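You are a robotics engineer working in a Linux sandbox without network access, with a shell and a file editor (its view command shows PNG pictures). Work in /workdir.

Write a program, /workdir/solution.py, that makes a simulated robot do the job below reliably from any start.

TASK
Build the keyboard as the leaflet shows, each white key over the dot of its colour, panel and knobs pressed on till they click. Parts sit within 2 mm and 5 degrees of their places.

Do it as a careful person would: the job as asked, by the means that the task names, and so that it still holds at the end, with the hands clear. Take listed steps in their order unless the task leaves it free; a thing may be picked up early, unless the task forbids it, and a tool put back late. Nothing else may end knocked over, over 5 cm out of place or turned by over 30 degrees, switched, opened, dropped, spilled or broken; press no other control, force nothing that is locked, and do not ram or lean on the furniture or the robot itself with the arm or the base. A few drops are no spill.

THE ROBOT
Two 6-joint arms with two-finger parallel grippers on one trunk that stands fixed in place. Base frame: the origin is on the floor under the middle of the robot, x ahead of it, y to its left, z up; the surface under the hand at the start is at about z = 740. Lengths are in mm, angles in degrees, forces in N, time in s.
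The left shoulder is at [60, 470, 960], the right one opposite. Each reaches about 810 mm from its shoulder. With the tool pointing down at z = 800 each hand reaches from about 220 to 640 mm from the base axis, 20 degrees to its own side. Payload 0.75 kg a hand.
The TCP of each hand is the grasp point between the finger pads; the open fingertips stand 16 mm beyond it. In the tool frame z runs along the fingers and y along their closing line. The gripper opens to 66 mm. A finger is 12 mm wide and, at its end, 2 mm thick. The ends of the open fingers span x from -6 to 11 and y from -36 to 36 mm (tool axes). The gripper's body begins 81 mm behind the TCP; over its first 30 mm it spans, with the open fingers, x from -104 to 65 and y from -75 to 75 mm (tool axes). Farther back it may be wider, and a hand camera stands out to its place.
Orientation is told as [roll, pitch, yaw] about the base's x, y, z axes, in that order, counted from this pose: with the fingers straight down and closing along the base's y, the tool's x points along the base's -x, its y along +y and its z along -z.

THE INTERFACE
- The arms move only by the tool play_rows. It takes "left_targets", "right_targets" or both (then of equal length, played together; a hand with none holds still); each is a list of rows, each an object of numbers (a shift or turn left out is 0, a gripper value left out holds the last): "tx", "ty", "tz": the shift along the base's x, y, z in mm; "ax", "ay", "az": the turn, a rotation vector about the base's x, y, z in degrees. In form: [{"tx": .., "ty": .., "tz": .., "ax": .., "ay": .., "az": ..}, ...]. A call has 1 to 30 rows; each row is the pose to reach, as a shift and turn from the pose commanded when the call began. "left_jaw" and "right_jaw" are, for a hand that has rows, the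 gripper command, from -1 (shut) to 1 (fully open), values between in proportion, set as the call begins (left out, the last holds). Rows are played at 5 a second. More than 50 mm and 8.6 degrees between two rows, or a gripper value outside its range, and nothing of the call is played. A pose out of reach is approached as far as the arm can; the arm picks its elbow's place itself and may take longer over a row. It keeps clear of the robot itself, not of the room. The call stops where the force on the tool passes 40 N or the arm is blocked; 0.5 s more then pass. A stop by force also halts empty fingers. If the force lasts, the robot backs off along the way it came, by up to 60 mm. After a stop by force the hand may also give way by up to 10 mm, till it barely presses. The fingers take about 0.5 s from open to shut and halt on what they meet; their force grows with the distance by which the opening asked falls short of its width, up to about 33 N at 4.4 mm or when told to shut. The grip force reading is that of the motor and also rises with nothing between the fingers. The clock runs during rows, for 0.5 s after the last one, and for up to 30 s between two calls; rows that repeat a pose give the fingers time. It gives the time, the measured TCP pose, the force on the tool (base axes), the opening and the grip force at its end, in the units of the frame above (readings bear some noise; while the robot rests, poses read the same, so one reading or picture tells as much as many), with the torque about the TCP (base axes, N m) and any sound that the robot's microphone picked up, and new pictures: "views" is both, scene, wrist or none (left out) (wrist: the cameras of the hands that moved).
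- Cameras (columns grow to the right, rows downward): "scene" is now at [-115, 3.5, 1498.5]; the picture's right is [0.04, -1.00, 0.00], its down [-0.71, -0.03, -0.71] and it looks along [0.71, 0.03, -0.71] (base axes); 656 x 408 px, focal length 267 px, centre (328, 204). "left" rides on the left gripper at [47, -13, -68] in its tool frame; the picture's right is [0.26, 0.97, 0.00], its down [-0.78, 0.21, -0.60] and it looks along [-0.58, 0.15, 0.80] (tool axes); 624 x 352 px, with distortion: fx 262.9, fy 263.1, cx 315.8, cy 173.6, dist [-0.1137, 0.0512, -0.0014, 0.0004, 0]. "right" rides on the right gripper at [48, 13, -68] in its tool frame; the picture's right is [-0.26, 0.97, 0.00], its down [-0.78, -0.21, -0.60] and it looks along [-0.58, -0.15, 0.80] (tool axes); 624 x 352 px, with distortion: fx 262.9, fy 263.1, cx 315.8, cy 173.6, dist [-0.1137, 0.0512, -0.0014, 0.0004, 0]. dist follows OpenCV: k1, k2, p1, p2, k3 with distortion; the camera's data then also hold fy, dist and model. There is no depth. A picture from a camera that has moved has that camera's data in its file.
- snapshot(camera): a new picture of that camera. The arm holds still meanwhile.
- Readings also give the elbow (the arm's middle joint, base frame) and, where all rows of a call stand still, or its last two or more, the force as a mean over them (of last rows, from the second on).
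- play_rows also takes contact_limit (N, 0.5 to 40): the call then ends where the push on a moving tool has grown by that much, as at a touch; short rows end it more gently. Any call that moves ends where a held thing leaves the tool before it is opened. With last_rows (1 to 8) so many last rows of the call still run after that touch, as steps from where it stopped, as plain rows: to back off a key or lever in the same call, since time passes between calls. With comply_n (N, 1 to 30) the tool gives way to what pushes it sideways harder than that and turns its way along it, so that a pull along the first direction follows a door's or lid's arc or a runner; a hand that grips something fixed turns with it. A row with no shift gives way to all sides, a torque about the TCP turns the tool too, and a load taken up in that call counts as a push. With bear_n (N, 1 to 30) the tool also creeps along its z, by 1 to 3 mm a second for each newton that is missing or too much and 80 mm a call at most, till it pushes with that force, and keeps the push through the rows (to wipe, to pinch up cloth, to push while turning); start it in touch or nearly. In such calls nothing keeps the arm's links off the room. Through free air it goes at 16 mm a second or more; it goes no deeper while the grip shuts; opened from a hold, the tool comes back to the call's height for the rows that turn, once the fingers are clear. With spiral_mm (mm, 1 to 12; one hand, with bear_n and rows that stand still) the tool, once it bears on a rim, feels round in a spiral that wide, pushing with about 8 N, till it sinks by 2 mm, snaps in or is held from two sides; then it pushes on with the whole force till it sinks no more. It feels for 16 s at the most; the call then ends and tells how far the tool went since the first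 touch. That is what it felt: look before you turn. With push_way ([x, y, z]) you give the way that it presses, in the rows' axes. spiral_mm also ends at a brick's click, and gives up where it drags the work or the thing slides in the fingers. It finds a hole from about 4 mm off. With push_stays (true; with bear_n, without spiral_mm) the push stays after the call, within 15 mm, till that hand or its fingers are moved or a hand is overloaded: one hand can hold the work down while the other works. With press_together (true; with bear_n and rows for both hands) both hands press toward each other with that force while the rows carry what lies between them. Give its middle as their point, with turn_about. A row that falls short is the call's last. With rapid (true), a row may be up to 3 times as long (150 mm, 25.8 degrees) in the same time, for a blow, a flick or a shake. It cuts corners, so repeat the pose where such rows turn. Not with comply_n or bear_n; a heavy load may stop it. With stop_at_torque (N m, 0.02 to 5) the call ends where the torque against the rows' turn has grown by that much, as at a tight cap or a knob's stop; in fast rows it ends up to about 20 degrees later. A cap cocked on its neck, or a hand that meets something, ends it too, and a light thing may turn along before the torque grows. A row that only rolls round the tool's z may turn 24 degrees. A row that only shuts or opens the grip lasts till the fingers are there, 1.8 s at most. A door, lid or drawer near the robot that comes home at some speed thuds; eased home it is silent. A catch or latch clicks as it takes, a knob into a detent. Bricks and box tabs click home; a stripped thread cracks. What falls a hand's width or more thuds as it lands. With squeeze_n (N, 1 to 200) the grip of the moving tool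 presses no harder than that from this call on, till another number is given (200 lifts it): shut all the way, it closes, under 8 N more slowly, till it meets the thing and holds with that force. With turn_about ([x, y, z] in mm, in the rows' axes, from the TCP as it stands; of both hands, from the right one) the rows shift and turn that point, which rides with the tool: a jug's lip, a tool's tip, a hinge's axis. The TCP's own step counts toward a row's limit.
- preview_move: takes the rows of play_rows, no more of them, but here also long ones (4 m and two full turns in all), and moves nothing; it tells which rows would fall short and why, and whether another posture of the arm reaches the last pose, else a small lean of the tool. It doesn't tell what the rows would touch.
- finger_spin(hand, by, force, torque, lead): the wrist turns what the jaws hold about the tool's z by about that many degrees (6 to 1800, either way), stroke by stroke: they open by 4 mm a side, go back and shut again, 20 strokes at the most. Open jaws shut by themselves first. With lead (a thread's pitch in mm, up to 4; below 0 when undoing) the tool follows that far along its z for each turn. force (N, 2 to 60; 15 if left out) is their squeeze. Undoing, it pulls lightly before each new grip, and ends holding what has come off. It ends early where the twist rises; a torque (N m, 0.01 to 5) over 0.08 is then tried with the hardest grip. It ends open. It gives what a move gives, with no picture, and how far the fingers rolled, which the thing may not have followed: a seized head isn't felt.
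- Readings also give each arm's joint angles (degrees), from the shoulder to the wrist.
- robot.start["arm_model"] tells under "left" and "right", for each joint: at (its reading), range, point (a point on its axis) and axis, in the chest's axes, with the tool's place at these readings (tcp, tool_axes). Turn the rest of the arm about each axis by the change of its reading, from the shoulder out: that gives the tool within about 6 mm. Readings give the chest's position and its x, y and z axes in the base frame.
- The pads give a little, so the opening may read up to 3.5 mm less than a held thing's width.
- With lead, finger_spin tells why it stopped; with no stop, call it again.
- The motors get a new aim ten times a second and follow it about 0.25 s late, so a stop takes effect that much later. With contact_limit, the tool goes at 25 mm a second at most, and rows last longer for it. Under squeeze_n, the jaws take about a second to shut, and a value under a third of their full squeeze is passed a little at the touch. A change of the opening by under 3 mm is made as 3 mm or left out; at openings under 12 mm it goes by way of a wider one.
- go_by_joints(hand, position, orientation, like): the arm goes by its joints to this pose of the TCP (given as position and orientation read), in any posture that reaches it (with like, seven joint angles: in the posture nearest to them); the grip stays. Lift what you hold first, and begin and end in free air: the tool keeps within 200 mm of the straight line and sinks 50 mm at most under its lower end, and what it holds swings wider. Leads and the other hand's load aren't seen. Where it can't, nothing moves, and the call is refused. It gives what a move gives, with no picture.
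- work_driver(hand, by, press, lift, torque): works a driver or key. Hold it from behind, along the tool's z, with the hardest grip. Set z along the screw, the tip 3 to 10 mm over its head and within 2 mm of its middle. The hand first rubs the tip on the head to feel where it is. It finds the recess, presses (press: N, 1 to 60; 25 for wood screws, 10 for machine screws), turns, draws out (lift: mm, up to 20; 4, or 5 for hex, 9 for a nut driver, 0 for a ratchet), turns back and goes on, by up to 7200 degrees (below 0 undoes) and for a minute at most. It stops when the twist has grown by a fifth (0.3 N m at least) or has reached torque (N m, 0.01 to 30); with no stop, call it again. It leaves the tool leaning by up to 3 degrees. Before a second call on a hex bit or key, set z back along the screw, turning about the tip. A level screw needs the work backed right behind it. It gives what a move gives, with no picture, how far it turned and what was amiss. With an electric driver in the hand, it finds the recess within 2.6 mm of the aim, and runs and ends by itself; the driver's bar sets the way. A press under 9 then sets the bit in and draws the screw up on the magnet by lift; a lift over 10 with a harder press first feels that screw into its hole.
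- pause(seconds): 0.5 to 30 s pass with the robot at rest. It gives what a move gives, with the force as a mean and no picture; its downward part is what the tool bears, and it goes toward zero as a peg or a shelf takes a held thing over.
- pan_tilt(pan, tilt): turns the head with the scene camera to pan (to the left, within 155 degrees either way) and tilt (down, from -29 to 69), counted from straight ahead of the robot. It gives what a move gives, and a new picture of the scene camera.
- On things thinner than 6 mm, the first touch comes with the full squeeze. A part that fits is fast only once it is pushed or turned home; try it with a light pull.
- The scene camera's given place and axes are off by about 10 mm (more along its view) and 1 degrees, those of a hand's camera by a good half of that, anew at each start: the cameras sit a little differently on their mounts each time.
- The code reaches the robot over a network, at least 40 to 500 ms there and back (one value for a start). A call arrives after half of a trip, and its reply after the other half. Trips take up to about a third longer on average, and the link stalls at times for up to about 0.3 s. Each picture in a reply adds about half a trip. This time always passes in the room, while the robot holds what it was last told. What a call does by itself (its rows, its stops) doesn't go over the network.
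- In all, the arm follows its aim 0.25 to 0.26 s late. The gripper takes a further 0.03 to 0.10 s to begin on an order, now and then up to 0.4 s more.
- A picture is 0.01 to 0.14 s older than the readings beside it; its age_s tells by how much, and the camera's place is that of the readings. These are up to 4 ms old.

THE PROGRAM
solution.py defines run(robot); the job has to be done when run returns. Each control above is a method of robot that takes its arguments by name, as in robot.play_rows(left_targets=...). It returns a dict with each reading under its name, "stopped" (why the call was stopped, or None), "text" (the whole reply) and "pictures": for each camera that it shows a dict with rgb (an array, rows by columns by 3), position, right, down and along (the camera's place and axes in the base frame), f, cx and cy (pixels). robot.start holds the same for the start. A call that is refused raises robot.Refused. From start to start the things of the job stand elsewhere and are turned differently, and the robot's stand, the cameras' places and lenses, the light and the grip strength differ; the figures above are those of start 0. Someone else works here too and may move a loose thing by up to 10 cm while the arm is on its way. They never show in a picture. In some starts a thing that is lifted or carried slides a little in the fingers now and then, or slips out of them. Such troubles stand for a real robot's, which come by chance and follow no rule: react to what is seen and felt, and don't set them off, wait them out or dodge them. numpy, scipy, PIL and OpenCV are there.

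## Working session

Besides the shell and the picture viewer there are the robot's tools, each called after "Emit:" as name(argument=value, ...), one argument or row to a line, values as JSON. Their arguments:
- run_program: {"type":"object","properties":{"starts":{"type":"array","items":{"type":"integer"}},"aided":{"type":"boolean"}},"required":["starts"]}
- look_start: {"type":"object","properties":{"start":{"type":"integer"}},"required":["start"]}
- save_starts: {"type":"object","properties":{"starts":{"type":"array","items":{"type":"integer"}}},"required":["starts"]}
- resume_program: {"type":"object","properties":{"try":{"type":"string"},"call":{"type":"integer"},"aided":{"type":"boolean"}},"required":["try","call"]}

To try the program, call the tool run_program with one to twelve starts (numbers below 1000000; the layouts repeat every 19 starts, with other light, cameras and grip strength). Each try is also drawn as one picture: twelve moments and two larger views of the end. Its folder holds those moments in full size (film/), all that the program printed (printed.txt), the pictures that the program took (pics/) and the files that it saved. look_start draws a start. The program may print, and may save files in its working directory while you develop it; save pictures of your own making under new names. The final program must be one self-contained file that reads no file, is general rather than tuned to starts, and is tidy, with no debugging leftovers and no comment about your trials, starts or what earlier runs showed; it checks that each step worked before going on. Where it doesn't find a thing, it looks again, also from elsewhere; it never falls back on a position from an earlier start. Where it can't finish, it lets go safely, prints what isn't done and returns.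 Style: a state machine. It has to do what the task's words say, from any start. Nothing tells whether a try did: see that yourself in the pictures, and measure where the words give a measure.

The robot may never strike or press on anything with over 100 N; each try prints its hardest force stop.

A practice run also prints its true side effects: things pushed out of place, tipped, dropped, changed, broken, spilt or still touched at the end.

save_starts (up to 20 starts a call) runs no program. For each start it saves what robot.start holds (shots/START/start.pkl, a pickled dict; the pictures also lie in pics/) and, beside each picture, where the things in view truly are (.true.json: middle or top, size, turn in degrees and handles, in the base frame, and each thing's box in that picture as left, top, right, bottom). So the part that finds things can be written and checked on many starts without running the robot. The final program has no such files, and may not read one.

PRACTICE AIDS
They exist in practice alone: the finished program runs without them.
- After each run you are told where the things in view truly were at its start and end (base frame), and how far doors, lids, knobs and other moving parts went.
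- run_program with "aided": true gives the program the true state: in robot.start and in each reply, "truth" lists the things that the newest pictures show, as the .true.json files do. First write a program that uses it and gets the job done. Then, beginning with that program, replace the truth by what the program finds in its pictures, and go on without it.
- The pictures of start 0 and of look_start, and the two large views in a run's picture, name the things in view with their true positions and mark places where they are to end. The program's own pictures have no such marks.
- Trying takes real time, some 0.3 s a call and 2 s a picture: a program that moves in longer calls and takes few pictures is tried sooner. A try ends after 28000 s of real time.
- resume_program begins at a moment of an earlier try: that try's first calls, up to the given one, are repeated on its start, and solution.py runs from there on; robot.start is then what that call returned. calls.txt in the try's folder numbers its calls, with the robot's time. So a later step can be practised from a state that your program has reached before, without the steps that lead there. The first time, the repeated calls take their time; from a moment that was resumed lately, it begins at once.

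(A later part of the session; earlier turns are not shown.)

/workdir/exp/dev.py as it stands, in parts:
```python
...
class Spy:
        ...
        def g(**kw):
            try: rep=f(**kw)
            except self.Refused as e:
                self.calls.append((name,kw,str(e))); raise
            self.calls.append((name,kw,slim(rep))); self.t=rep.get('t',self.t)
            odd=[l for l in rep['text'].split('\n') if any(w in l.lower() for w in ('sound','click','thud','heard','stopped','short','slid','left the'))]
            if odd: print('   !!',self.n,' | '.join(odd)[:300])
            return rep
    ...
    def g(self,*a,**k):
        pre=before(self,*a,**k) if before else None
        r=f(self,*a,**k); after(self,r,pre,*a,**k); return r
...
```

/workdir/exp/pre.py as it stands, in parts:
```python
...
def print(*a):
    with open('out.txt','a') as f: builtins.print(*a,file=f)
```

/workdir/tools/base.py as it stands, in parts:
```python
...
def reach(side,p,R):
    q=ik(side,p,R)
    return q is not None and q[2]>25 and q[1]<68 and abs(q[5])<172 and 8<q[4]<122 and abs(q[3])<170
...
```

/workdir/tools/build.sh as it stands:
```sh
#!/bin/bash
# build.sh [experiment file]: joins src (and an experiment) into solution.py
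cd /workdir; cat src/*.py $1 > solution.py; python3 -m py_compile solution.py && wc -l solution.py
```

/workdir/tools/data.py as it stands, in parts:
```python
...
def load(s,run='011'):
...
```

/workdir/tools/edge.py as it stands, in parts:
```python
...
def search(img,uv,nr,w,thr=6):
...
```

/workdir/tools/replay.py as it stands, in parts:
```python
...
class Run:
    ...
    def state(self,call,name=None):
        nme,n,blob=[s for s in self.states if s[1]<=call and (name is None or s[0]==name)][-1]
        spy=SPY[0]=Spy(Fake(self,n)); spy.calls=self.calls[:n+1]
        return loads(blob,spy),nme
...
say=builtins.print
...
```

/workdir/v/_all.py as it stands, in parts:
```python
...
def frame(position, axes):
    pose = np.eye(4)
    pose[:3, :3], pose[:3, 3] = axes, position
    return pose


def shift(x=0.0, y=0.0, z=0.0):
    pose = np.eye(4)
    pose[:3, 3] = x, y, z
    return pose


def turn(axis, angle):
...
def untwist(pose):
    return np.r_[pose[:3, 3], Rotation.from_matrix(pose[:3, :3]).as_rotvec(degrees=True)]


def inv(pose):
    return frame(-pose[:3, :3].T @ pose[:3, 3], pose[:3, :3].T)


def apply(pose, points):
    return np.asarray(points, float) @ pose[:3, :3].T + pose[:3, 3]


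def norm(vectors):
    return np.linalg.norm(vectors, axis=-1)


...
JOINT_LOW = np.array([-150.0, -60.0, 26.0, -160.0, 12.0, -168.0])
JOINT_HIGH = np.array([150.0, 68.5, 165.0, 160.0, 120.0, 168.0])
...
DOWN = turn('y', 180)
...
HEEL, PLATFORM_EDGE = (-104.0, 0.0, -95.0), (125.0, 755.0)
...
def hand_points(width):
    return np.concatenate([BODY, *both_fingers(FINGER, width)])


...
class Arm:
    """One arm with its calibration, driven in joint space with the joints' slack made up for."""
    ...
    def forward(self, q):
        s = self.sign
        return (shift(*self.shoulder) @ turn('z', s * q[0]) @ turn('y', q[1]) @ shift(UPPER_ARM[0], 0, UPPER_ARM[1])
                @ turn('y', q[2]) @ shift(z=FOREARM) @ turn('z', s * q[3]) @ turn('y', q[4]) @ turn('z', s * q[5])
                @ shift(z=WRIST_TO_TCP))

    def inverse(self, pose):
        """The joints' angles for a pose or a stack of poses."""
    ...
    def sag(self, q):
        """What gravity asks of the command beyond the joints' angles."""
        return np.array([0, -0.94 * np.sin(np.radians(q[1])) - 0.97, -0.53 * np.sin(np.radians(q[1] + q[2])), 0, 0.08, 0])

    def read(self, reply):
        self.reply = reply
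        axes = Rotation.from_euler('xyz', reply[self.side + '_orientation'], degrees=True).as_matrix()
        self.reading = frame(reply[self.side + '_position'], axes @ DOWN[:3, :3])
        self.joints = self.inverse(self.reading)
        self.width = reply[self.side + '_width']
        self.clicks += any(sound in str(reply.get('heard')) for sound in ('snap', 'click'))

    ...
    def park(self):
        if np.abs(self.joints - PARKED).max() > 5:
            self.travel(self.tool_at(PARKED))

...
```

```bash
cd /workdir; grep -h "would meet\|out of reach" runs/*/out.txt | sed 's/.*(row/(row/' | sed 's/[0-9.]\+/N/g' | sort | uniq -c; grep -l "would meet" runs/*/out.txt
cat > tools/oor.py <<'E'
from replay import *
import re
for d in sys.argv[1:]:
    R=Run(d); t=open(R.d+'/out.txt').read(); seen=0
    for m in re.finditer(r'!! (\d+) (\w+) hand out of reach.*?row (\d+) \((.*)\)',t):
        n,side,row=int(m[1]),m[2],int(m[3]); b,name=R.state(n-1); a=b.arms[side=='right']; seen+=1
        if seen>2 and 'start132' not in d or seen>4: continue
        a.read(R.calls[n][2]); T=a.reading
        say(d,n,name,side,'row',row,'of',len(R.calls[n][1][side+'_targets']),m[4]); say('   pos',T[:3,3],'z',T[:3,2],'x',T[:3,0],'q',a.joints,'heel',apply(T,HEEL),'wrist',apply(T,(0,0,-199.7)),'elbow',R.calls[n][2][side+'_elbow'])
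E
cd tools; python3 oor.py 021_start120 021_start122 021_start132
```

```text
     46 (row N: the arm would meet the robot's body; short by N mm and N degrees)
     46 stopped: out of reach
runs/017_start0/out.txt
runs/021_start120/out.txt
runs/021_start122/out.txt
runs/021_start132/out.txt
021_start120 244 stage left row 5 of 13 row 5: the arm would meet the robot's body; short by 4.0 mm and 0.0 degrees
   pos [ 300.7 -155.8  799. ] z [ 0.77 -0.43 -0.47] x [-0.43  0.2  -0.88] q [ 80.92  61.48  60.22 -80.65  44.84 109.96] heel [ 271.79 -135.75  935.39] wrist [146.38 -70.63 892.87] elbow [106.0, 181.2, 1050.1]
021_start120 249 stage left row 7 of 13 row 7: the arm would meet the robot's body; short by 4.0 mm and 0.0 degrees
   pos [ 303.7 -184.1  795.9] z [ 0.64 -0.62 -0.46] x [-0.36  0.29 -0.89] q [ 77.7   61.38  61.79 -92.7   29.68 112.31] heel [ 279.76 -155.34  931.7 ] wrist [175.71 -60.75 886.91] elbow [122.1, 184.9, 1051.0]
021_start122 272 stage left row 26 of 30 row 26: the arm would meet the robot's body; short by 7.0 mm and 0.0 degrees
   pos [288.6 -23.5 819.4] z [ 0.78 -0.51 -0.36] x [-0.3   0.21 -0.93] q [  79.52   40.86  107.51 -117.63   49.74  149.32] heel [245.46   2.86 950.87] wrist [132.58  77.66 892.23] elbow [103.9, 233.1, 1148.0]
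021_start122 274 stage left row 8 of 15 row 8: the arm would meet the robot's body; short by 7.0 mm and 0.0 degrees
   pos [286.9 -22.  819.3] z [ 0.78 -0.51 -0.36] x [-0.28  0.22 -0.93] q [  79.82   40.94  107.91 -117.83   50.58  148.68] heel [241.54   2.96 950.3 ] wrist [130.15  79.14 890.57] elbow [103.1, 232.0, 1146.9]
021_start132 48 inspect left row 18 of 21 row 18: the arm would meet the robot's body; short by 5.0 mm and 0.0 degrees
   pos [218.2 110.4 841.9] z [ 0.14  0.47 -0.87] x [-0.13  0.88  0.45] q [ 73.94  33.84  88.25 -15.35  83.25  -5.42] heel [218.19 -25.75 878.01] wrist [ 190.35   17.34 1016.38] elbow [120.1, 262.2, 1176.0]
021_start132 221 stage right row 4 of 7 row 4: the arm would meet the robot's body; short by 4.0 mm and 0.0 degrees
   pos [304.2 -24.2 806.9] z [ 0.8   0.4  -0.45] x [-0.42 -0.16 -0.89] q [  76.88   37.82  113.56 -112.8    47.92  153.09] heel [272.51 -45.8  942.44] wrist [ 145.13 -104.73  896.85] elbow [112.0, -244.9, 1160.0]
021_start132 223 stage right row 9 of 16 row 9: the arm would meet the robot's body; short by 9.0 mm and 0.0 degrees
   pos [299.4 -22.8 807.5] z [ 0.79  0.41 -0.45] x [-0.42 -0.17 -0.89] q [  77.42   37.55  113.87 -112.88   47.79  152.93] heel [268.06 -44.32 943.13] wrist [ 141.43 -105.06  897.82] elbow [109.9, -244.9, 1160.9]
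021_start132 225 stage right row 9 of 16 row 9: the arm would meet the robot's body; short by 8.0 mm and 0.0 degrees
   pos [301.2 -23.6 807.1] z [ 0.79  0.41 -0.45] x [-0.41 -0.18 -0.89] q [  77.28   37.7   113.68 -112.51   47.94  151.62] heel [268.7  -42.97 942.78] wrist [ 142.51 -104.55  897.35] elbow [111.2, -245.2, 1161.0]
```

```bash
cd /workdir; cat > tools/oor.py <<'E'
from replay import *
import re
PTS=np.array([HEEL,(0,0,-199.7),(-104,0,-135),(0,75,-81),(0,-75,-81),(66,0,-80),(0,0,-150)])
def gaps(T): return norm(np.maximum(apply(T,PTS)[:,::2]-PLATFORM_EDGE,0))
for d in sys.argv[1:]:
    R=Run(d); t=open(R.d+'/out.txt').read(); seen=0
    for m in re.finditer(r'!! (\d+) (\w+) hand out of reach.*?row (\d+) \((.*)\)',t):
        n,side,row=int(m[1]),m[2],int(m[3]); b,name=R.state(n-1); a=b.arms[side=='right']; seen+=1
        if seen>3: continue
        rows=R.calls[n][1][side+'_targets']; a.read(R.calls[n][2]); 
        # reconstruct the aim before the call from the previous reading
        a.read(R.calls[n-1][2]); A0=a.forward(a.joints+a.sag(a.joints)+a.trim)
        say(d,n,name,side,'row',row,'of',len(rows),m[4])
        for k in range(max(0,row-4),min(row+2,len(rows))):
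            r=rows[k]; T=frame(A0[:3,3]+[r['tx'],r['ty'],r['tz']],Rotation.from_rotvec([r['ax'],r['ay'],r['az']],degrees=True).as_matrix()@A0[:3,:3])
            say('   ',k+1,np.round(gaps(T)),'z',T[:3,2],'x',T[:3,0],np.round(T[:3,3]))
E
cd tools; python3 oor.py 017_start0 021_start120 021_start122 021_start132 2>&1 | cut -c1-170
```

```text
Traceback (most recent call last):
  File "/workdir/tools/oor.py", line 10, in <module>
    rows=R.calls[n][1][side+'_targets']; a.read(R.calls[n][2]);
                                         ~~~~~~^^^^^^^^^^^^^^^
  File "/workdir/v/_all.py", line 509, in read
    self.clicks += any(sound in str(reply.get('heard')) for sound in ('snap', 'click'))
    ^^^^^^^^^^^
AttributeError: 'Arm' object has no attribute 'clicks'
```

```bash
cd /workdir/tools; python3 oor.py 021_start120 021_start122 021_start132 2>&1 | cut -c1-170; grep "would meet" ../runs/017_start0/out.txt | head -2; grep -n "body" ../runs/0[01]*/printed.txt | cut -c1-200 | head -20
```

```text
021_start120 244 stage left row 5 of 13 row 5: the arm would meet the robot's body; short by 4.0 mm and 0.0 degrees
    2 [253. 162. 252. 180. 137.  99. 151.] z [ 0.78 -0.44 -0.45] x [-0.42  0.16 -0.89] [ 302. -161.  826.]
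    3 [251. 159. 250. 179. 135.  97. 148.] z [ 0.78 -0.44 -0.45] x [-0.42  0.16 -0.89] [ 301. -162.  824.]
    4 [249. 156. 247. 177. 133.  96. 145.] z [ 0.78 -0.44 -0.45] x [-0.42  0.16 -0.89] [ 301. -162.  821.]
    5 [246. 153. 245. 175. 130.  95. 143.] z [ 0.78 -0.44 -0.45] x [-0.42  0.16 -0.89] [ 301. -162.  818.]
    6 [244. 150. 242. 173. 128.  93. 140.] z [ 0.78 -0.44 -0.45] x [-0.42  0.16 -0.89] [ 301. -162.  815.]
    7 [241. 147. 239. 172. 125.  92. 137.] z [ 0.78 -0.44 -0.45] x [-0.42  0.16 -0.89] [ 301. -162.  811.]
021_start120 249 stage left row 7 of 13 row 7: the arm would meet the robot's body; short by 4.0 mm and 0.0 degrees
    4 [252. 161. 252. 202. 128. 111. 155.] z [ 0.64 -0.63 -0.44] x [-0.35  0.27 -0.9 ] [ 303. -187.  820.]
    5 [250. 158. 250. 201. 126. 110. 152.] z [ 0.64 -0.63 -0.44] x [-0.35  0.27 -0.9 ] [ 303. -187.  816.]
    6 [247. 155. 247. 199. 123. 109. 149.] z [ 0.64 -0.63 -0.44] x [-0.35  0.27 -0.9 ] [ 303. -187.  813.]
    7 [245. 152. 244. 198. 121. 108. 147.] z [ 0.64 -0.63 -0.44] x [-0.35  0.27 -0.9 ] [ 303. -187.  810.]
    8 [242. 149. 242. 197. 118. 108. 144.] z [ 0.64 -0.63 -0.44] x [-0.35  0.27 -0.9 ] [ 303. -187.  807.]
    9 [240. 146. 239. 195. 116. 107. 142.] z [ 0.64 -0.63 -0.44] x [-0.35  0.27 -0.9 ] [ 303. -188.  804.]
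021_start120 252 stage left row 8 of 13 row 8: the arm would meet the robot's body; short by 6.0 mm and 0.0 degrees
    5 [265. 171. 265. 209. 142. 118. 165.] z [ 0.65 -0.63 -0.42] x [-0.35  0.24 -0.9 ] [ 306. -189.  834.]
    6 [262. 168. 262. 208. 140. 117. 163.] z [ 0.65 -0.63 -0.42] x [-0.35  0.24 -0.9 ] [ 306. -189.  831.]
    7 [260. 165. 259. 206. 137. 116. 160.] z [ 0.65 -0.63 -0.42] x [-0.35  0.24 -0.9 ] [ 306. -189.  828.]
    8 [257. 162. 256. 205. 134. 115. 157.] z [ 0.65 -0.63 -0.42] x [-0.35  0.24 -0.9 ] [ 306. -189.  825.]
    9 [255. 159. 254. 203. 132. 114. 155.] z [ 0.65 -0.63 -0.42] x [-0.35  0.24 -0.9 ] [ 306. -189.  822.]
    10 [252. 157. 251. 202. 129. 113. 152.] z [ 0.65 -0.63 -0.42] x [-0.35  0.24 -0.9 ] [ 306. -189.  819.]
021_start122 272 stage left row 26 of 30 row 26: the arm would meet the robot's body; short by 7.0 mm and 0.0 degrees
    23 [258. 169. 258. 188. 139. 103. 158.] z [ 0.81 -0.48 -0.34] x [-0.28  0.2  -0.94] [287. -23. 856.]
    24 [246. 155. 245. 179. 127.  95. 144.] z [ 0.81 -0.48 -0.34] x [-0.28  0.2  -0.94] [287. -24. 843.]
    25 [234. 142. 232. 170. 115.  88. 131.] z [ 0.8  -0.49 -0.34] x [-0.28  0.2  -0.94] [287. -24. 829.]
    26 [222. 128. 220. 162. 103.  83. 118.] z [ 0.8  -0.49 -0.34] x [-0.28  0.2  -0.94] [286. -25. 815.]
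    27 [239. 146. 238. 175. 121.  92. 136.] z [ 0.81 -0.49 -0.34] x [-0.29  0.18 -0.94] [290. -22. 833.]
    28 [239. 146. 238. 175. 121.  92. 136.] z [ 0.81 -0.49 -0.34] x [-0.29  0.18 -0.94] [290. -22. 833.]
021_start122 274 stage left row 8 of 15 row 8: the arm would meet the robot's body; short by 7.0 mm and 0.0 degrees
    5 [266. 172. 265. 199. 148. 114. 164.] z [ 0.81 -0.5  -0.3 ] x [-0.24  0.18 -0.95] [293. -28. 867.]
    6 [254. 159. 252. 189. 136. 106. 151.] z [ 0.81 -0.5  -0.3 ] x [-0.24  0.18 -0.95] [293. -29. 853.]
    7 [242. 145. 239. 180. 124.  98. 138.] z [ 0.81 -0.5  -0.3 ] x [-0.24  0.18 -0.95] [293. -29. 839.]
    8 [230. 131. 227. 172. 112.  93. 125.] z [ 0.81 -0.51 -0.3 ] x [-0.24  0.18 -0.95] [293. -30. 825.]
    9 [248. 149. 245. 185. 130. 103. 143.] z [ 0.81 -0.51 -0.3 ] x [-0.25  0.16 -0.95] [296. -27. 844.]
    10 [248. 149. 245. 185. 130. 103. 143.] z [ 0.81 -0.51 -0.3 ] x [-0.25  0.16 -0.95] [296. -27. 844.]
021_start122 276 stage left row 8 of 15 row 8: the arm would meet the robot's body; short by 6.0 mm and 0.0 degrees
    5 [268. 173. 267. 200. 150. 116. 165.] z [ 0.81 -0.49 -0.31] x [-0.25  0.18 -0.95] [296. -27. 867.]
    6 [256. 160. 254. 191. 137. 107. 152.] z [ 0.81 -0.5  -0.31] x [-0.25  0.18 -0.95] [295. -27. 853.]
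    7 [243. 146. 241. 182. 125. 100. 139.] z [ 0.81 -0.5  -0.31] x [-0.25  0.18 -0.95] [295. -28. 839.]
    8 [231. 132. 228. 174. 114.  94. 126.] z [ 0.81 -0.5  -0.31] x [-0.25  0.18 -0.95] [295. -29. 825.]
    9 [248. 150. 245. 185. 131. 103. 143.] z [ 0.81 -0.5  -0.3 ] x [-0.26  0.17 -0.95] [296. -27. 844.]
    10 [248. 150. 245. 185. 131. 103. 143.] z [ 0.81 -0.5  -0.3 ] x [-0.26  0.17 -0.95] [296. -27. 844.]
021_start132 48 inspect left row 18 of 21 row 18: the arm would meet the robot's body; short by 5.0 mm and 0.0 degrees
    15 [198. 307. 225. 271. 176. 234. 267.] z [ 0.09  0.43 -0.9 ] x [-0.12  0.9   0.41] [251. 121. 862.]
    16 [179. 293. 206. 253. 165. 221. 253.] z [ 0.12  0.44 -0.89] x [-0.12  0.9   0.43] [231. 111. 858.]
    17 [169. 286. 197. 244. 160. 215. 246.] z [ 0.14  0.44 -0.89] x [-0.12  0.89  0.43] [221. 106. 856.]
    18 [156. 270. 182. 232. 144. 200. 230.] z [ 0.14  0.45 -0.88] x [-0.12  0.89  0.44] [220. 109. 840.]
    19 [145. 258. 171. 223. 131. 188. 218.] z [ 0.14  0.45 -0.88] x [-0.12  0.89  0.44] [220. 109. 827.]
    20 [145. 258. 171. 223. 131. 188. 218.] z [ 0.14  0.45 -0.88] x [-0.12  0.89  0.44] [220. 109. 827.]
021_start132 221 stage right row 4 of 7 row 4: the arm would meet the robot's body; short by 4.0 mm and 0.0 degrees
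    1 [267. 173. 266. 154. 189. 110. 163.] z [ 0.8   0.43 -0.42] x [-0.41 -0.11 -0.9 ] [306. -19. 843.]
    2 [267. 173. 266. 154. 189. 110. 163.] z [ 0.8   0.43 -0.42] x [-0.41 -0.11 -0.9 ] [306. -19. 843.]
    3 [267. 173. 266. 154. 189. 110. 163.] z [ 0.8   0.43 -0.42] x [-0.41 -0.11 -0.9 ] [306. -19. 843.]
    4 [252. 157. 250. 138. 179. 100. 147.] z [ 0.8   0.41 -0.43] x [-0.41 -0.13 -0.9 ] [307. -20. 825.]
    5 [250. 154. 247. 136. 177.  99. 144.] z [ 0.8   0.42 -0.43] x [-0.41 -0.13 -0.9 ] [306. -19. 822.]
    6 [250. 154. 247. 136. 177.  99. 144.] z [ 0.8   0.42 -0.43] x [-0.41 -0.13 -0.9 ] [306. -19. 822.]
021_start132 223 stage right row 9 of 16 row 9: the arm would meet the robot's body; short by 9.0 mm and 0.0 degrees
    6 [258. 169. 258. 141. 185. 102. 157.] z [ 0.79  0.42 -0.44] x [-0.41 -0.18 -0.9 ] [301. -20. 835.]
    7 [248. 157. 247. 131. 177.  96. 145.] z [ 0.8   0.42 -0.44] x [-0.41 -0.18 -0.9 ] [301. -20. 823.]
    8 [238. 144. 236. 121. 170.  91. 134.] z [ 0.8   0.42 -0.44] x [-0.41 -0.18 -0.9 ] [301. -20. 810.]
    9 [228. 132. 224. 112. 164.  88. 123.] z [ 0.8   0.42 -0.44] x [-0.4  -0.18 -0.9 ] [301. -20. 797.]
    10 [243. 148. 241. 127. 174.  95. 138.] z [ 0.8   0.42 -0.44] x [-0.41 -0.16 -0.9 ] [304. -23. 814.]
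    11 [243. 148. 241. 127. 174.  95. 138.] z [ 0.8   0.42 -0.44] x [-0.41 -0.16 -0.9 ] [304. -23. 814.]
   !! 184 right hand out of reach, approached as far as the arm can: row 1 (row 1: the arm would meet the robot's body; short by 3.0 mm and 0.0 degrees)
   !! 428 right hand out of reach, approached as far as the arm can: row 1 (row 1: the arm would meet the robot's body; short by 3.0 mm and 0.0 degrees)
```

```bash
cd /workdir; ls exp; grep -l preview exp/*.py; grep -rh "would fall short\|would meet" runs/*/printed.txt runs/*/*.txt | cut -c1-400 | sort | uniq | head -8; cat tools/plan.py
```

```text
cals.py
collect.py
dev.py
drop.py
peck.py
pos.py
pre.py
slack.py
sub.py
   !! 184 right hand out of reach, approached as far as the arm can: row 1 (row 1: the arm would meet the robot's body; short by 3.0 mm and 0.0 degrees)
   !! 221 right hand out of reach, approached as far as the arm can: row 4 (row 4: the arm would meet the robot's body; short by 4.0 mm and 0.0 degrees)
   !! 223 right hand out of reach, approached as far as the arm can: row 9 (row 9: the arm would meet the robot's body; short by 9.0 mm and 0.0 degrees)
   !! 225 right hand out of reach, approached as far as the arm can: row 9 (row 9: the arm would meet the robot's body; short by 8.0 mm and 0.0 degrees)
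   !! 227 right hand out of reach, approached as far as the arm can: row 9 (row 9: the arm would meet the robot's body; short by 8.0 mm and 0.0 degrees)
   !! 229 right hand out of reach, approached as far as the arm can: row 9 (row 9: the arm would meet the robot's body; short by 10.0 mm and 0.0 degrees)
   !! 231 right hand out of reach, approached as far as the arm can: row 9 (row 9: the arm would meet the robot's body; short by 10.0 mm and 0.0 degrees)
   !! 233 right hand out of reach, approached as far as the arm can: row 9 (row 9: the arm would meet the robot's body; short by 11.0 mm and 0.0 degrees)
from det import *
def layout(s):
    T=json.load(open(f'/workdir/shots/{s}/pics/000_scene.true.json'))['things']
    p=[t for t in T if 'panel' in t['name']][0]['centre']; B=Bench(shift(p[0]-184,p[1]-273,759.5))
    for t in T:
        try: sh,P=truth_pose(t)
        except KeyError: continue
        if sh is not KNOB: B.things.append(Thing(sh,P,.9))
    rng=np.random.default_rng(s)
    for x,y in {6:[(240,-311)],8:[(251,-315)],12:[(255,-299)],18:[(246,-248)],14:[(-125,-197)]}.get(s,[]): B.things.append(Thing(KNOB,B.case@resting(KNOB,turn('z',rng.uniform(0,360))@turn('x',90+90*(s==14)),x,y,TABLE_LEVEL),.9))
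    while sum(t.shape is KNOB for t in B.things)<3:
        P=B.case@shift(rng.uniform(0,150),rng.uniform(-330,-130),-10.5)
        if Relief(B).room(apply(P,np.c_[circle(0,0,22,12),np.zeros(12)])).min()>-1: B.things.append(Thing(KNOB,P,.9))
    return B
class R: start=pickle.load(open('/workdir/shots/0/start.pkl','rb'))
arms=[Arm(R,k) for k in ('left','right')]
if __name__=='__main__':
  for s in map(int,sys.argv[1].split(',')):
    B=layout(s); out=[]; t0=time.time()
    for st in STEPS:
        c=[t for t in B.things if t.shape is st.shape]
        if not c: out.append(st.name[:3]+' none'); B.fitted.append(st.shape.moved(st.slots[0])); continue
        res=[(Planner(arms,B,st,t).first_grip(),t) for t in c]; (cost,arm,g),t=min(res,key=lambda r:r[0][0])
        fit=''.join(a.side[0] for a,gr in Planner(arms,B,st,t).fitting if len(gr))
        out.append(f"{st.name[:3]} {arm.side[0] if arm else '-'}{cost:.0f}>{fit.upper()}")
        B.things.remove(t); B.fitted.append(st.shape.moved(st.slots[0]))
        if t.shape in STANDS: B.stands.append((STANDS[t.shape],t.pose))
    print(s,B.case[:2,3].astype(int),round(time.time()-t0),' '.join(out))
```

```bash
cd /workdir; cat > exp/body.py <<'E'

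import pickle,re
def run(robot):
    rng=np.random.default_rng(0); arms=[Arm(robot,s) for s in ('left','right')]; out=[]
    for a in arms: a.park()
    while len(out)<420:
        a=arms[len(out)%2]
        A=turn('z',rng.uniform(-180,180))@turn('y',rng.uniform(0,80)*rng.uniform(0.3,1))@turn('z',rng.uniform(-180,180))@DOWN
        y,z=rng.uniform(-420,420),rng.uniform(755,900)
        P=np.array([shift(x,y,z)@A for x in np.linspace(420,120,28)])
        q=a.inverse(P); ok=((q>JOINT_LOW+2)&(q<JOINT_HIGH-2)).all(1)
        if not ok[:12].all(): continue
        P=P[:28 if ok.all() else ok.argmin()]
        P=np.concatenate([[shift(z=60)@P[0]],P])
        moves=[np.r_[p[:3,3]-a.aim[:3,3],untwist(p@inv(a.aim))[3:]] for p in P]
        try: r=robot.preview_move(**{a.side+'_targets':[dict(zip(('tx','ty','tz','ax','ay','az'),m.tolist())) for m in moves]})
        except robot.Refused as e: r=dict(text='REF '+str(e))
        out.append((a.side,P,r['text']))
        if len(out)<4: print(r['text'][:900])
    pickle.dump(out,open('body.pkl','wb'))
E
tools/build.sh exp/body.py
```

```text
2175 solution.py
```

Emit:
run_program(
  starts=[0],
)

```text
start 0: the program ran to its end; ended at 131 s after 422 calls; force stops 0; side effects: none; picture: runs/022_start0/film.png
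truly, at the start (base frame, mm): red dot piano key middle [355.0, 170.0, 757.0], turned -93.0 degrees; black piano key middle [487.0, 55.0, 762.0], turned -88.0 degrees; orange dot piano key middle [312.0, -494.0, 755.0], turned 165.0 degrees; black piano key middle [487.0, 98.0, 762.0], turned -92.0 degrees; yellow dot piano key middle [583.0, -58.0, 757.0], turned -178.0 degrees; green dot piano key middle [450.0, -325.0, 757.0], turned 174.0 degrees; black piano key middle [356.0, 261.0, 762.0], turned -55.0 degrees; teal dot piano key middle [470.0, 326.0, 748.0], turned -6.0 degrees; black piano key middle [498.0, 225.0, 762.0], turned -110.0 degrees; blue dot piano key middle [438.0, -526.0, 748.0], turned -85.0 degrees; black piano key middle [338.0, 332.0, 753.0], turned 62.0 degrees; purple dot piano key middle [337.0, 104.0, 757.0], turned -85.0 degrees; pink dot piano key middle [355.0, -280.0, 757.0], turned -89.0 degrees; contact strip middle [580.0, -360.0, 761.0], turned -90.0 degrees; modulation wheel middle [495.0, -430.0, 771.0], turned -90.0 degrees; control panel middle [577.0, 140.0, 761.0], turned -90.0 degrees
truly, at the end (base frame, mm): red dot piano key middle [355.0, 170.0, 757.0], turned -93.0 degrees; black piano key middle [487.0, 55.0, 762.0], turned -88.0 degrees; orange dot piano key middle [312.0, -494.0, 755.0], turned 165.0 degrees; black piano key middle [487.0, 98.0, 762.0], turned -92.0 degrees; yellow dot piano key middle [583.0, -58.0, 757.0], turned -178.0 degrees; green dot piano key middle [450.0, -325.0, 757.0], turned 174.0 degrees; black piano key middle [356.0, 261.0, 762.0], turned -55.0 degrees; teal dot piano key middle [470.0, 326.0, 748.0], turned -6.0 degrees; black piano key middle [498.0, 225.0, 762.0],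 turned -110.0 degrees; blue dot piano key middle [438.0, -526.0, 748.0], turned -85.0 degrees; black piano key middle [338.0, 332.0, 753.0], turned 62.0 degrees; purple dot piano key middle [337.0, 104.0, 757.0], turned -85.0 degrees; pink dot piano key middle [355.0, -280.0, 757.0], turned -89.0 degrees; contact strip middle [580.0, -360.0, 761.0], turned -90.0 degrees; modulation wheel middle [495.0, -430.0, 771.0], turned -90.0 degrees; control panel middle [577.0, 140.0, 761.0], turned -90.0 degrees
every row is in reach
right hand would fall short: row 24, 25, 26, 27, 28, 29 (row 24: the arm would meet the robot's body; short by 11.0 mm and 0.0 degrees; no clear posture reaches the last pose from here)
left hand would fall short: row 11, 12, 13, 14, 15, 16, 17, 18, 19, 20, 21, 22, 23, 24, 25, 26, 27, 28, 29 (row 11: the arm would meet the robot's body; short by 10.0 mm and 0.0 degrees; no clear posture reaches the last pose from here)
```

```bash
cd /workdir/tools; cat > body.py <<'E'
from lib import *
import re
D=pickle.load(open('/workdir/runs/022_start0/body.pkl','rb')); rows=[]; free=[]
import collections; C=collections.Counter()
for side,P,t in D:
    m=re.search(r'\(row (\d+): ([^;]*); short by ([\d.]+) mm and ([\d.]+) deg',t)
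    if not m: C[t[:30]]+=1; free+=list(P[1:]); continue
    C[m[2]]+=1; k=int(m[1])-1
    if 'body' in m[2] and k>1: rows.append((side,P[k],float(m[3]),P[k-1])); free+=list(P[1:k])
print(C,len(rows))
T=np.array([shift(x=r[2]*0.7)@r[1] for r in rows]); free=np.array(free)
pickle.dump((T,free,np.array([r[1] for r in rows])),open('/workdir/v/body.pkl','wb'))
PTS=np.array([HEEL,(0,0,-199.7),(0,0,-130),(0,0,0)])
for t in sorted(T,key=lambda t:t[1,3])[::5]:
    print(np.round(t[:3,3]),np.round(t[:3,2],1),np.round(t[:3,0],1),np.round(norm(np.maximum(apply(t,PTS)[:,::2]-PLATFORM_EDGE,0))),np.round(apply(t,PTS[1])))
E
python3 body.py
```

```text
Counter({"the arm would meet the robot's body": 305, 'every row is in reach': 89, 'joint 6 at its end (1 is at the shoulder)': 24, 'joint 4 at its end (1 is at the shoulder)': 1, "the arm can't take that pose from this posture": 1}) 305
[ 227. -418.  847.] [ 0.   0.2 -1. ] [-0.3 -0.9 -0.2] [246. 301. 239. 138.] [ 220. -467. 1041.]
[ 214. -408.  836.] [-0.1 -0.1 -1. ] [ 0.7 -0.7  0. ] [173. 298. 232. 120.] [ 233. -381. 1033.]
[ 235. -395.  761.] [-0.1 -0.2 -1. ] [-0.6 -0.7  0.2] [200. 241. 183. 111.] [ 260. -350.  955.]
[ 240. -383.  819.] [ 0.1  0.8 -0.6] [-0.8  0.4  0.4] [206. 210. 177. 132.] [ 219. -538.  943.]
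[ 337. -363.  779.] [ 0.6 -0.3 -0.7] [0.7 0.6 0.4] [ 93. 185. 174. 213.] [ 210. -298.  920.]
[ 194. -354.  858.] [ 0.4 -0.3 -0.9] [-0.7  0.5 -0.5] [259. 279. 218. 124.] [ 117. -302. 1034.]
[ 205. -346.  804.] [-0.3 -0.9 -0.3] [-0.9  0.4 -0.1] [227. 184. 153.  94.] [ 266. -169.  874.]
[ 215. -337.  761.] [-0.4  0.7 -0.6] [-0.4 -0.7 -0.6] [210. 212. 166.  90.] [ 299. -476.  877.]
[ 161. -323.  861.] [-0.6  0.4 -0.7] [ 0.3 -0.7 -0.7] [248. 291. 227. 112.] [ 286. -398.  997.]
[ 217. -306.  761.] [-0.4  0.1 -0.9] [ 0.2 -1.  -0.2] [155. 254. 190.  92.] [ 294. -321.  945.]
[ 236. -289.  820.] [-0.   0.8 -0.6] [0.  0.6 0.8] [112. 212. 179. 129.] [ 237. -452.  936.]
[ 205. -274.  814.] [ 0.2 -0.3 -0.9] [-0.9  0.1 -0.3] [236. 245. 185. 100.] [ 155. -214.  998.]
[ 249. -261.  796.] [ 0.2  0.  -1. ] [ 0.2 -1.   0. ] [155. 251. 195. 131.] [ 210. -266.  991.]
[ 150. -256.  858.] [-0.1  0.3 -1. ] [-0.4 -0.9 -0.2] [229. 298. 231. 106.] [ 164. -307. 1051.]
[ 222. -239.  788.] [-0.3 -0.3 -0.9] [-0.1 -0.9  0.4] [161. 267. 205. 103.] [ 289. -176.  966.]
[ 236. -226.  763.] [-0.1  0.1 -1. ] [-0.7 -0.7 -0. ] [215. 240. 181. 111.] [ 249. -248.  961.]
[ 239. -219.  782.] [-0.  0. -1.] [-0.5  0.9  0. ] [207. 256. 196. 117.] [ 243. -221.  982.]
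[ 192. -203.  778.] [-0.7 -0.1 -0.7] [-0.7  0.   0.7] [209. 262. 194.  71.] [ 326. -176.  923.]
[ 205. -186.  844.] [-0. -0. -1.] [-0.8 -0.6  0. ] [246. 300. 234. 120.] [ 207. -184. 1044.]
[ 229. -162.  836.] [ 0.3 -0.3 -0.9] [-0.7 -0.7  0. ] [223. 270. 212. 132.] [ 173. -108. 1020.]
[ 227. -142.  805.] [-0.1 -0.2 -1. ] [-0.5 -0.8  0.3] [206. 276. 213. 114.] [257. -97. 998.]
[ 201. -122.  821.] [ 0.2 -0.1 -1. ] [ 1.  -0.1  0.2] [135. 262. 198. 100.] [ 159.  -95. 1015.]
[ 217. -113.  841.] [ 0.  -0.2 -1. ] [-0.1  1.  -0.2] [219. 297. 233. 126.] [ 215.  -83. 1038.]
[226. -97. 770.] [-0.2 -0.1 -1. ] [ 0.7 -0.7 -0. ] [121. 251. 189. 102.] [264. -72. 965.]
[217. -73. 854.] [ 0.5  0.2 -0.8] [-0.7  0.7 -0.3] [235. 267. 210. 135.] [ 114. -106. 1022.]
[290. -58. 783.] [ 0.5 -0.1 -0.9] [-0.3 -1.   0. ] [186. 213. 174. 167.] [195. -29. 956.]
[227. -48. 804.] [-0.1 -0.4 -0.9] [-0.1 -0.9  0.4] [151. 263. 205. 113.] [251.  31. 986.]
[201. -43. 797.] [-0.5  0.5 -0.7] [ 0.8 -0.1 -0.6] [177. 251. 192.  87.] [ 293. -146.  941.]
[212. -25. 835.] [ 0.  -0.1 -1. ] [ 0.8  0.6 -0. ] [178. 290. 225. 118.] [ 203.   -5. 1034.]
[203.  -7. 832.] [ 0.  -0.1 -1. ] [-1.  -0.3  0. ] [244. 285. 220. 109.] [ 199.   15. 1031.]
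[215.  16. 844.] [ 0.1  0.1 -1. ] [0.3 1.  0.1] [182. 297. 233. 127.] [ 201.   -0. 1042.]
[169.  28. 841.] [-0.5 -0.5 -0.7] [-0.6  0.8 -0.1] [228. 269. 209.  97.] [265. 130. 984.]
[203.  59. 850.] [ 0.  -0.1 -1. ] [-0.9 -0.5  0. ] [250. 304. 237. 122.] [ 202.   71. 1049.]
[216.  67. 834.] [-0.2  0.1 -1. ] [-0.1 -1.  -0.1] [213. 302. 236. 120.] [ 250.   53. 1030.]
[229.  77. 766.] [-0.2  0.  -1. ] [ 0.7  0.8 -0.1] [123. 248. 187. 105.] [259.  69. 964.]
[249.  91. 787.] [ 0.3  0.5 -0.8] [-1.   0.2 -0.2] [235. 204. 162. 128.] [193. -13. 947.]
[202. 106. 848.] [-0.2 -0.  -1. ] [-0.9  0.4  0.2] [254. 312. 243. 121.] [ 244.  115. 1043.]
[214. 121. 791.] [-0.4  0.2 -0.9] [-0.6  0.7  0.4] [203. 272. 207.  96.] [290.  79. 971.]
[190. 138. 851.] [ 0.3 -0.1 -0.9] [0.9 0.3 0.2] [160. 285. 220. 116.] [ 132.  167. 1040.]
[237. 148. 763.] [ 0.1  0.4 -0.9] [ 0.9 -0.5 -0.1] [110. 216. 164. 112.] [223.  72. 947.]
[223. 158. 816.] [-0.1  0.2 -1. ] [0.6 0.8 0.1] [146. 279. 216. 115.] [ 237.  113. 1010.]
[201. 171. 823.] [-0.3  0.2 -0.9] [-0.9  0.2  0.4] [234. 290. 223. 101.] [ 267.  139. 1008.]
[260. 178. 803.] [ 0.5 -0.  -0.9] [-0.7  0.5 -0.5] [240. 222. 174. 144.] [157. 181. 974.]
[225. 185. 813.] [ 0.1  0.2 -1. ] [-0.9  0.4 -0. ] [239. 263. 203. 116.] [ 200.  144. 1007.]
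[203. 197. 851.] [-0.2 -0.  -1. ] [ 0.4 -0.9 -0. ] [200. 313. 245. 124.] [ 235.  203. 1048.]
[194. 212. 812.] [-0.2  0.4 -0.9] [ 1.   0.1 -0.2] [160. 255. 195.  89.] [233. 124. 987.]
[219. 233. 802.] [-0.1  0.4 -0.9] [0.7 0.6 0.2] [115. 255. 196. 105.] [238. 152. 983.]
[240. 240. 770.] [ 0.  -0.1 -1. ] [ 0.4 -0.9  0.1] [125. 242. 184. 115.] [238. 258. 969.]
[205. 261. 799.] [-0.5  0.3 -0.8] [-0.8 -0.6  0.2] [228. 273. 207.  91.] [297. 203. 967.]
[226. 269. 827.] [ 0.2  0.3 -0.9] [0.5 0.8 0.4] [127. 266. 208. 124.] [ 188.  210. 1014.]
[235. 287. 819.] [ 0.4 -0.1 -0.9] [-0.8  0.5 -0.4] [245. 250. 193. 127.] [ 158.  300. 1003.]
[193. 299. 855.] [ 0.2 -0.  -1. ] [0.8 0.5 0.2] [172. 295. 230. 121.] [ 145.  300. 1049.]
[214. 304. 794.] [-0.1  0.2 -1. ] [0.9 0.4 0. ] [129. 256. 193.  98.] [231. 259. 988.]
[234. 313. 810.] [-0.  -0.4 -0.9] [ 0.7  0.7 -0.3] [178. 265. 207. 122.] [235. 387. 996.]
[213. 320. 834.] [-0.3  0.3 -0.9] [-0.6  0.6  0.4] [223. 303. 237. 118.] [ 281.  269. 1015.]
[212. 336. 849.] [ 0. -0. -1.] [-0.5 -0.9  0. ] [231. 305. 239. 128.] [ 210.  345. 1048.]
[172. 349. 864.] [-0.  -0.2 -1. ] [-0.8 -0.6  0.1] [231. 309. 242. 119.] [ 172.  384. 1060.]
[217. 371. 793.] [-0.4  0.2 -0.9] [ 0.3 -0.9 -0.3] [184. 276. 210. 100.] [291. 335. 975.]
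[183. 381. 847.] [-0.6  0.1 -0.8] [ 0.8  0.3 -0.5] [224. 308. 238. 109.] [ 293.  358. 1013.]
[202. 400. 869.] [-0.1 -0.  -1. ] [-0.8 -0.6  0.1] [262. 325. 257. 137.] [ 212.  403. 1068.]
[269. 410. 762.] [ 0.4  0.1 -0.9] [-0.9  0.2 -0.3] [240. 201. 157. 144.] [193. 381. 944.]
```

```bash
cd /workdir/tools; cat > body2.py <<'E'
from lib import *
T,free,bad=pickle.load(open('/workdir/v/body.pkl','rb'))
def gap(T,pts,rad,edge):
    P=(T[:,None,:3,:3]@pts[None,:,:,None])[...,0]+T[:,None,:3,3]
    d=P[...,::2]-edge; return (norm(np.maximum(d,0))+np.minimum(d.max(-1),0)-rad)
for name,pts0 in dict(a=[(0,0,0),(0,0,-90),(0,0,-200),(-80,0,-100)],b=[(0,0,0),(0,60,-90),(0,-60,-90),(0,0,-200),(-80,0,-100)],c=[(0,0,0),(0,0,-90),(0,0,-200)],d=[(0,0,0),(0,60,-90),(0,-60,-90),(0,0,-200),(-80,0,-100),(50,0,-80)]).items():
    pts0=np.array(pts0,float); n=len(pts0)
    for e0 in ((125,755),(100,760),(140,800)):
        def res(p):
            pts=pts0+p[:3*n].reshape(n,3); g=gap(T,pts,p[3*n:4*n],p[4*n:]).min(1)
            return np.r_[g,p[:3*n]*0.03,np.minimum(gap(free[::7],pts,p[3*n:4*n],p[4*n:]).min(1),0)]
        r=least_squares(res,np.r_[np.zeros(3*n),np.full(n,120),e0],loss='soft_l1',f_scale=4); p=r.x; pts=pts0+p[:3*n].reshape(n,3); G=gap(T,pts,p[3*n:4*n],p[4*n:]); g=G.min(1)
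        print(name,round(r.cost),np.round(pts).tolist(),np.round(p[3*n:]),np.round(np.percentile(g,[0,2,10,50,90,98,100])),np.bincount(G.argmin(1)))
E
python3 body2.py
```

```text
a 7471 [[1.0, 2.0, -30.0], [-3.0, 1.0, -84.0], [-4.0, -64.0, -219.0], [-85.0, 1.0, -108.0]] [ 65.  84.   3.  48. 160. 825.] [-26. -25. -15.   1.  11.  27.  43.] [201  90   0  14]
a 7471 [[1.0, -0.0, -35.0], [-5.0, 8.0, -93.0], [-3.0, 1.0, -202.0], [-92.0, 0.0, -108.0]] [ 73.  87.  56.  46. 157. 822.] [-27. -23. -15.   1.  11.  29.  45.] [227  64   1  13]
a 7480 [[-0.0, 0.0, -0.0], [1.0, -0.0, -35.0], [-5.0, 8.0, -93.0], [-89.0, 1.0, -108.0]] [-35.  73.  87.  49. 157. 822.] [-27. -23. -15.   1.  11.  29.  45.] [  0 227  64  14]
b 3857 [[2.0, 35.0, -6.0], [1.0, 25.0, -77.0], [2.0, -34.0, -24.0], [-19.0, -12.0, -129.0], [-106.0, 1.0, -111.0]] [ 49.  82.  61.  88.  45. 144. 821.] [-19. -11.  -5.  -0.   9.  22.  42.] [ 95  69 114  16  11]
b 4309 [[2.0, 35.0, -7.0], [-1.0, 11.0, -93.0], [3.0, -36.0, -23.0], [0.0, -0.0, -200.0], [-91.0, -1.0, -113.0]] [ 50.  96.  59. -18.  57. 144. 821.] [-22. -12.  -6.   0.   9.  23.  43.] [100  83 107   0  15]
b 2934 [[3.0, 35.0, -5.0], [0.0, 33.0, -70.0], [3.0, -34.0, 1.0], [2.0, -25.0, -76.0], [-93.0, -1.0, -114.0]] [ 39.  65.  37.  74.  47. 152. 828.] [-19.  -9.  -5.   0.   7.  22.  44.] [72 72 76 71 14]
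c 8207 [[1.0, 1.0, -40.0], [-23.0, 8.0, -121.0], [-34.0, -89.0, -179.0]] [ 74.  93.  21. 158. 823.] [-34. -27. -17.   1.  12.  30.  46.] [256  47   2]
c 8238 [[1.0, 1.0, -40.0], [-23.0, 8.0, -122.0], [-0.0, -0.0, -200.0]] [ 75.  94.  69. 157. 823.] [-34. -27. -16.   1.  12.  30.  46.] [256  48   1]
c 10878 [[-0.0, 0.0, 0.0], [-1.0, 0.0, -63.0], [141.0, 100.0, -226.0]] [-23.  88.  27. 152. 830.] [-34. -28. -15.   1.  19.  51.  60.] [  0 300   5]
d 2784 [[3.0, 35.0, -4.0], [1.0, 33.0, -68.0], [3.0, -34.0, 1.0], [27.0, 11.0, -181.0], [-95.0, -2.0, -114.0], [2.0, -28.0, -74.0]] [ 39.  64.  37.  58.  45.  72. 152. 827.] [-17.  -8.  -5.   0.   6.  21.  44.] [72 73 76  4 13 67]
d 2843 [[3.0, 35.0, -4.0], [1.0, 33.0, -67.0], [3.0, -34.0, 1.0], [-33.0, -4.0, -132.0], [-99.0, -0.0, -113.0], [2.0, -25.0, -76.0]] [ 39.  64.  37.  68.  43.  74. 152. 827.] [-19.  -9.  -5.   0.   6.  21.  44.] [72 71 76  4 12 70]
d 2963 [[-0.0, 0.0, 0.0], [2.0, 34.0, -8.0], [3.0, -34.0, 1.0], [0.0, 34.0, -76.0], [-89.0, -0.0, -112.0], [2.0, -25.0, -76.0]] [ 23.  43.  38.  66.  51.  75. 151. 826.] [-19. -10.  -5.   0.   7.  23.  45.] [ 0 84 76 57 15 73]
```

```bash
cd /workdir/tools; cat > body2.py <<'E'
from lib import *
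T,free,bad=pickle.load(open('/workdir/v/body.pkl','rb'))
H=hand_points(66); H=H[ConvexHull(H).vertices]
def gap(T,pts,edge):
    P=(T[:,None,:3,:3]@pts[None,:,:,None])[...,0]+T[:,None,:3,3]
    d=P[...,::2]-edge; return (norm(np.maximum(d,0))+np.minimum(d.max(-1),0))
def model(T,p): return np.minimum(gap(T,H,p[:2]).min(1)-p[2],gap(T,np.array([(0,0,-200.),(0,0,-150)]),p[:2]).min(1)-p[3])
r=least_squares(lambda p:model(T,p),(150,827,20,60),loss='soft_l1',f_scale=4); g=model(T,r.x); print(r.x,np.round(np.percentile(g,[0,2,10,50,90,98,100])))
f=model(free,r.x); print('free',np.round(np.percentile(f,[0,1,5])))
for k in np.argsort(-g)[:25]: t=T[k]; print(round(g[k]),np.round(t[:3,3]),np.round(t[:3,2],1),np.round(t[:3,0],1),np.round(apply(t,(0,0,-200))),np.round(apply(t,HEEL)))
for k in np.argsort(g)[:8]: t=T[k]; print(round(g[k]),np.round(t[:3,3]),np.round(t[:3,2],1),np.round(t[:3,0],1),np.round(apply(t,(0,0,-200))),np.round(apply(t,HEEL)))
E
python3 body2.py
```

```text
[138.82 815.29  42.44  78.32] [-30. -18. -11.  -0.  10.  22.  34.]
free [-29. -11.   2.]
34 [ 192. -405.  897.] [-0.2 -0.1 -1. ] [ 0.1 -1.   0.1] [ 239. -381. 1090.] [ 203. -291.  978.]
25 [ 230. -217.  804.] [ 0. -0. -1.] [ 0.7 -0.7  0.1] [ 221. -211. 1004.] [ 149. -144.  893.]
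25 [212. 188. 806.] [ 0.1 -0.1 -1. ] [ 1.  -0.2  0.1] [ 186.  200. 1004.] [ 98. 214. 886.]
24 [ 162. -381.  895.] [-0.1 -0.  -1. ] [ 1.  -0.  -0.1] [ 180. -377. 1094.] [  67. -376.  999.]
24 [217.  25. 833.] [ 0.4 -0.  -0.9] [0.8 0.4 0.3] [ 143.   25. 1019.] [ 95. -21. 887.]
24 [ 179. -380.  896.] [-0.  0. -1.] [-0.9  0.4  0. ] [ 183. -386. 1096.] [ 275. -426.  987.]
22 [204. 418. 891.] [ 0.2  0.3 -0.9] [0.1 0.9 0.3] [ 155.  359. 1076.] [174. 292. 946.]
21 [234. 313. 810.] [-0.  -0.4 -0.9] [ 0.7  0.7 -0.3] [235. 387. 996.] [167. 275. 928.]
20 [228. 303. 828.] [ 0.3  0.2 -0.9] [ 0.8 -0.6  0.1] [ 176.  261. 1016.] [119. 343. 908.]
20 [203.  23. 799.] [ 0.  0. -1.] [1.  0.1 0. ] [194.  19. 999.] [ 95.  16. 890.]
19 [217. -69. 812.] [-0.  -0.3 -1. ] [ 0.9  0.4 -0.1] [ 225.  -15. 1004.] [126. -84. 919.]
19 [226. 269. 827.] [ 0.2  0.3 -0.9] [0.5 0.8 0.4] [ 188.  210. 1014.] [153. 160. 879.]
18 [ 226. -115.  803.] [-0.1 -0.2 -1. ] [ 0.7 -0.7  0.1] [238. -79. 999.] [160. -23. 887.]
17 [226. -97. 770.] [-0.2 -0.1 -1. ] [ 0.7 -0.7 -0. ] [264. -72. 965.] [169. -13. 868.]
17 [214. 304. 794.] [-0.1  0.2 -1. ] [0.9 0.4 0. ] [231. 259. 988.] [129. 238. 884.]
17 [ 201. -122.  821.] [ 0.2 -0.1 -1. ] [ 1.  -0.1  0.2] [ 159.  -95. 1015.] [ 81. -96. 890.]
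16 [203.  -4. 849.] [ 0.5  0.  -0.9] [ 0.8 -0.4  0.5] [  98.  -12. 1019.] [ 72.  36. 882.]
16 [ 162. -386.  898.] [-0.2 -0.4 -0.9] [-1.  -0.   0.3] [ 209. -315. 1079.] [ 285. -350.  957.]
15 [ 172. -371.  884.] [-0.8  0.1 -0.6] [ 0.6 -0.2 -0.8] [ 327. -388. 1009.] [ 183. -360. 1024.]
15 [196. 406. 885.] [ 0.   0.4 -0.9] [-0.1  0.9  0.4] [ 193.  333. 1071.] [207. 275. 936.]
14 [234. 154. 826.] [ 0.3  0.3 -0.9] [ 0.8 -0.6  0.1] [ 181.  100. 1011.] [123. 187. 906.]
14 [ 228. -121.  815.] [-0.   0.2 -1. ] [ 0.5 -0.9 -0.2] [ 229. -159. 1012.] [177. -51. 926.]
14 [224. 309. 783.] [-0.2  0.1 -1. ] [ 0.7  0.7 -0.1] [273. 293. 976.] [179. 224. 885.]
13 [192. 392. 882.] [-0.1 -0.1 -1. ] [-0.3 -0.9  0.1] [ 207.  408. 1081.] [233. 497. 966.]
12 [ 227. -418.  847.] [ 0.   0.2 -1. ] [-0.3 -0.9 -0.2] [ 220. -467. 1041.] [ 254. -345.  965.]
-30 [ 228. -220.  814.] [ 0.4 -0.5 -0.8] [-0.9 -0.2 -0.4] [ 141. -127.  968.] [ 280. -152.  926.]
-23 [227. 171. 756.] [ 0. -0. -1.] [-0.9 -0.5 -0. ] [227. 171. 956.] [319. 220. 851.]
-21 [256.  91. 819.] [ 0.6 -0.1 -0.8] [-0.7 -0.5 -0.5] [129. 118. 970.] [270. 152. 945.]
-20 [252. 150. 787.] [ 0.4 -0.  -0.9] [-0.9 -0.4 -0.3] [174. 159. 970.] [304. 194. 910.]
-19 [270. 263. 842.] [ 0.4  0.8 -0.4] [0.3 0.3 0.9] [195.  96. 923.] [206. 151. 786.]
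-18 [249.  91. 787.] [ 0.3  0.5 -0.8] [-1.   0.2 -0.2] [193. -13. 948.] [322.  20. 884.]
-18 [183. 298. 763.] [-0.6 -0.1 -0.8] [-0.8  0.   0.6] [301. 327. 922.] [322. 310. 777.]
-17 [327. 316. 763.] [ 0.7  0.4 -0.5] [ 0.5 -0.9 -0.1] [183. 232. 873.] [209. 368. 821.]
```

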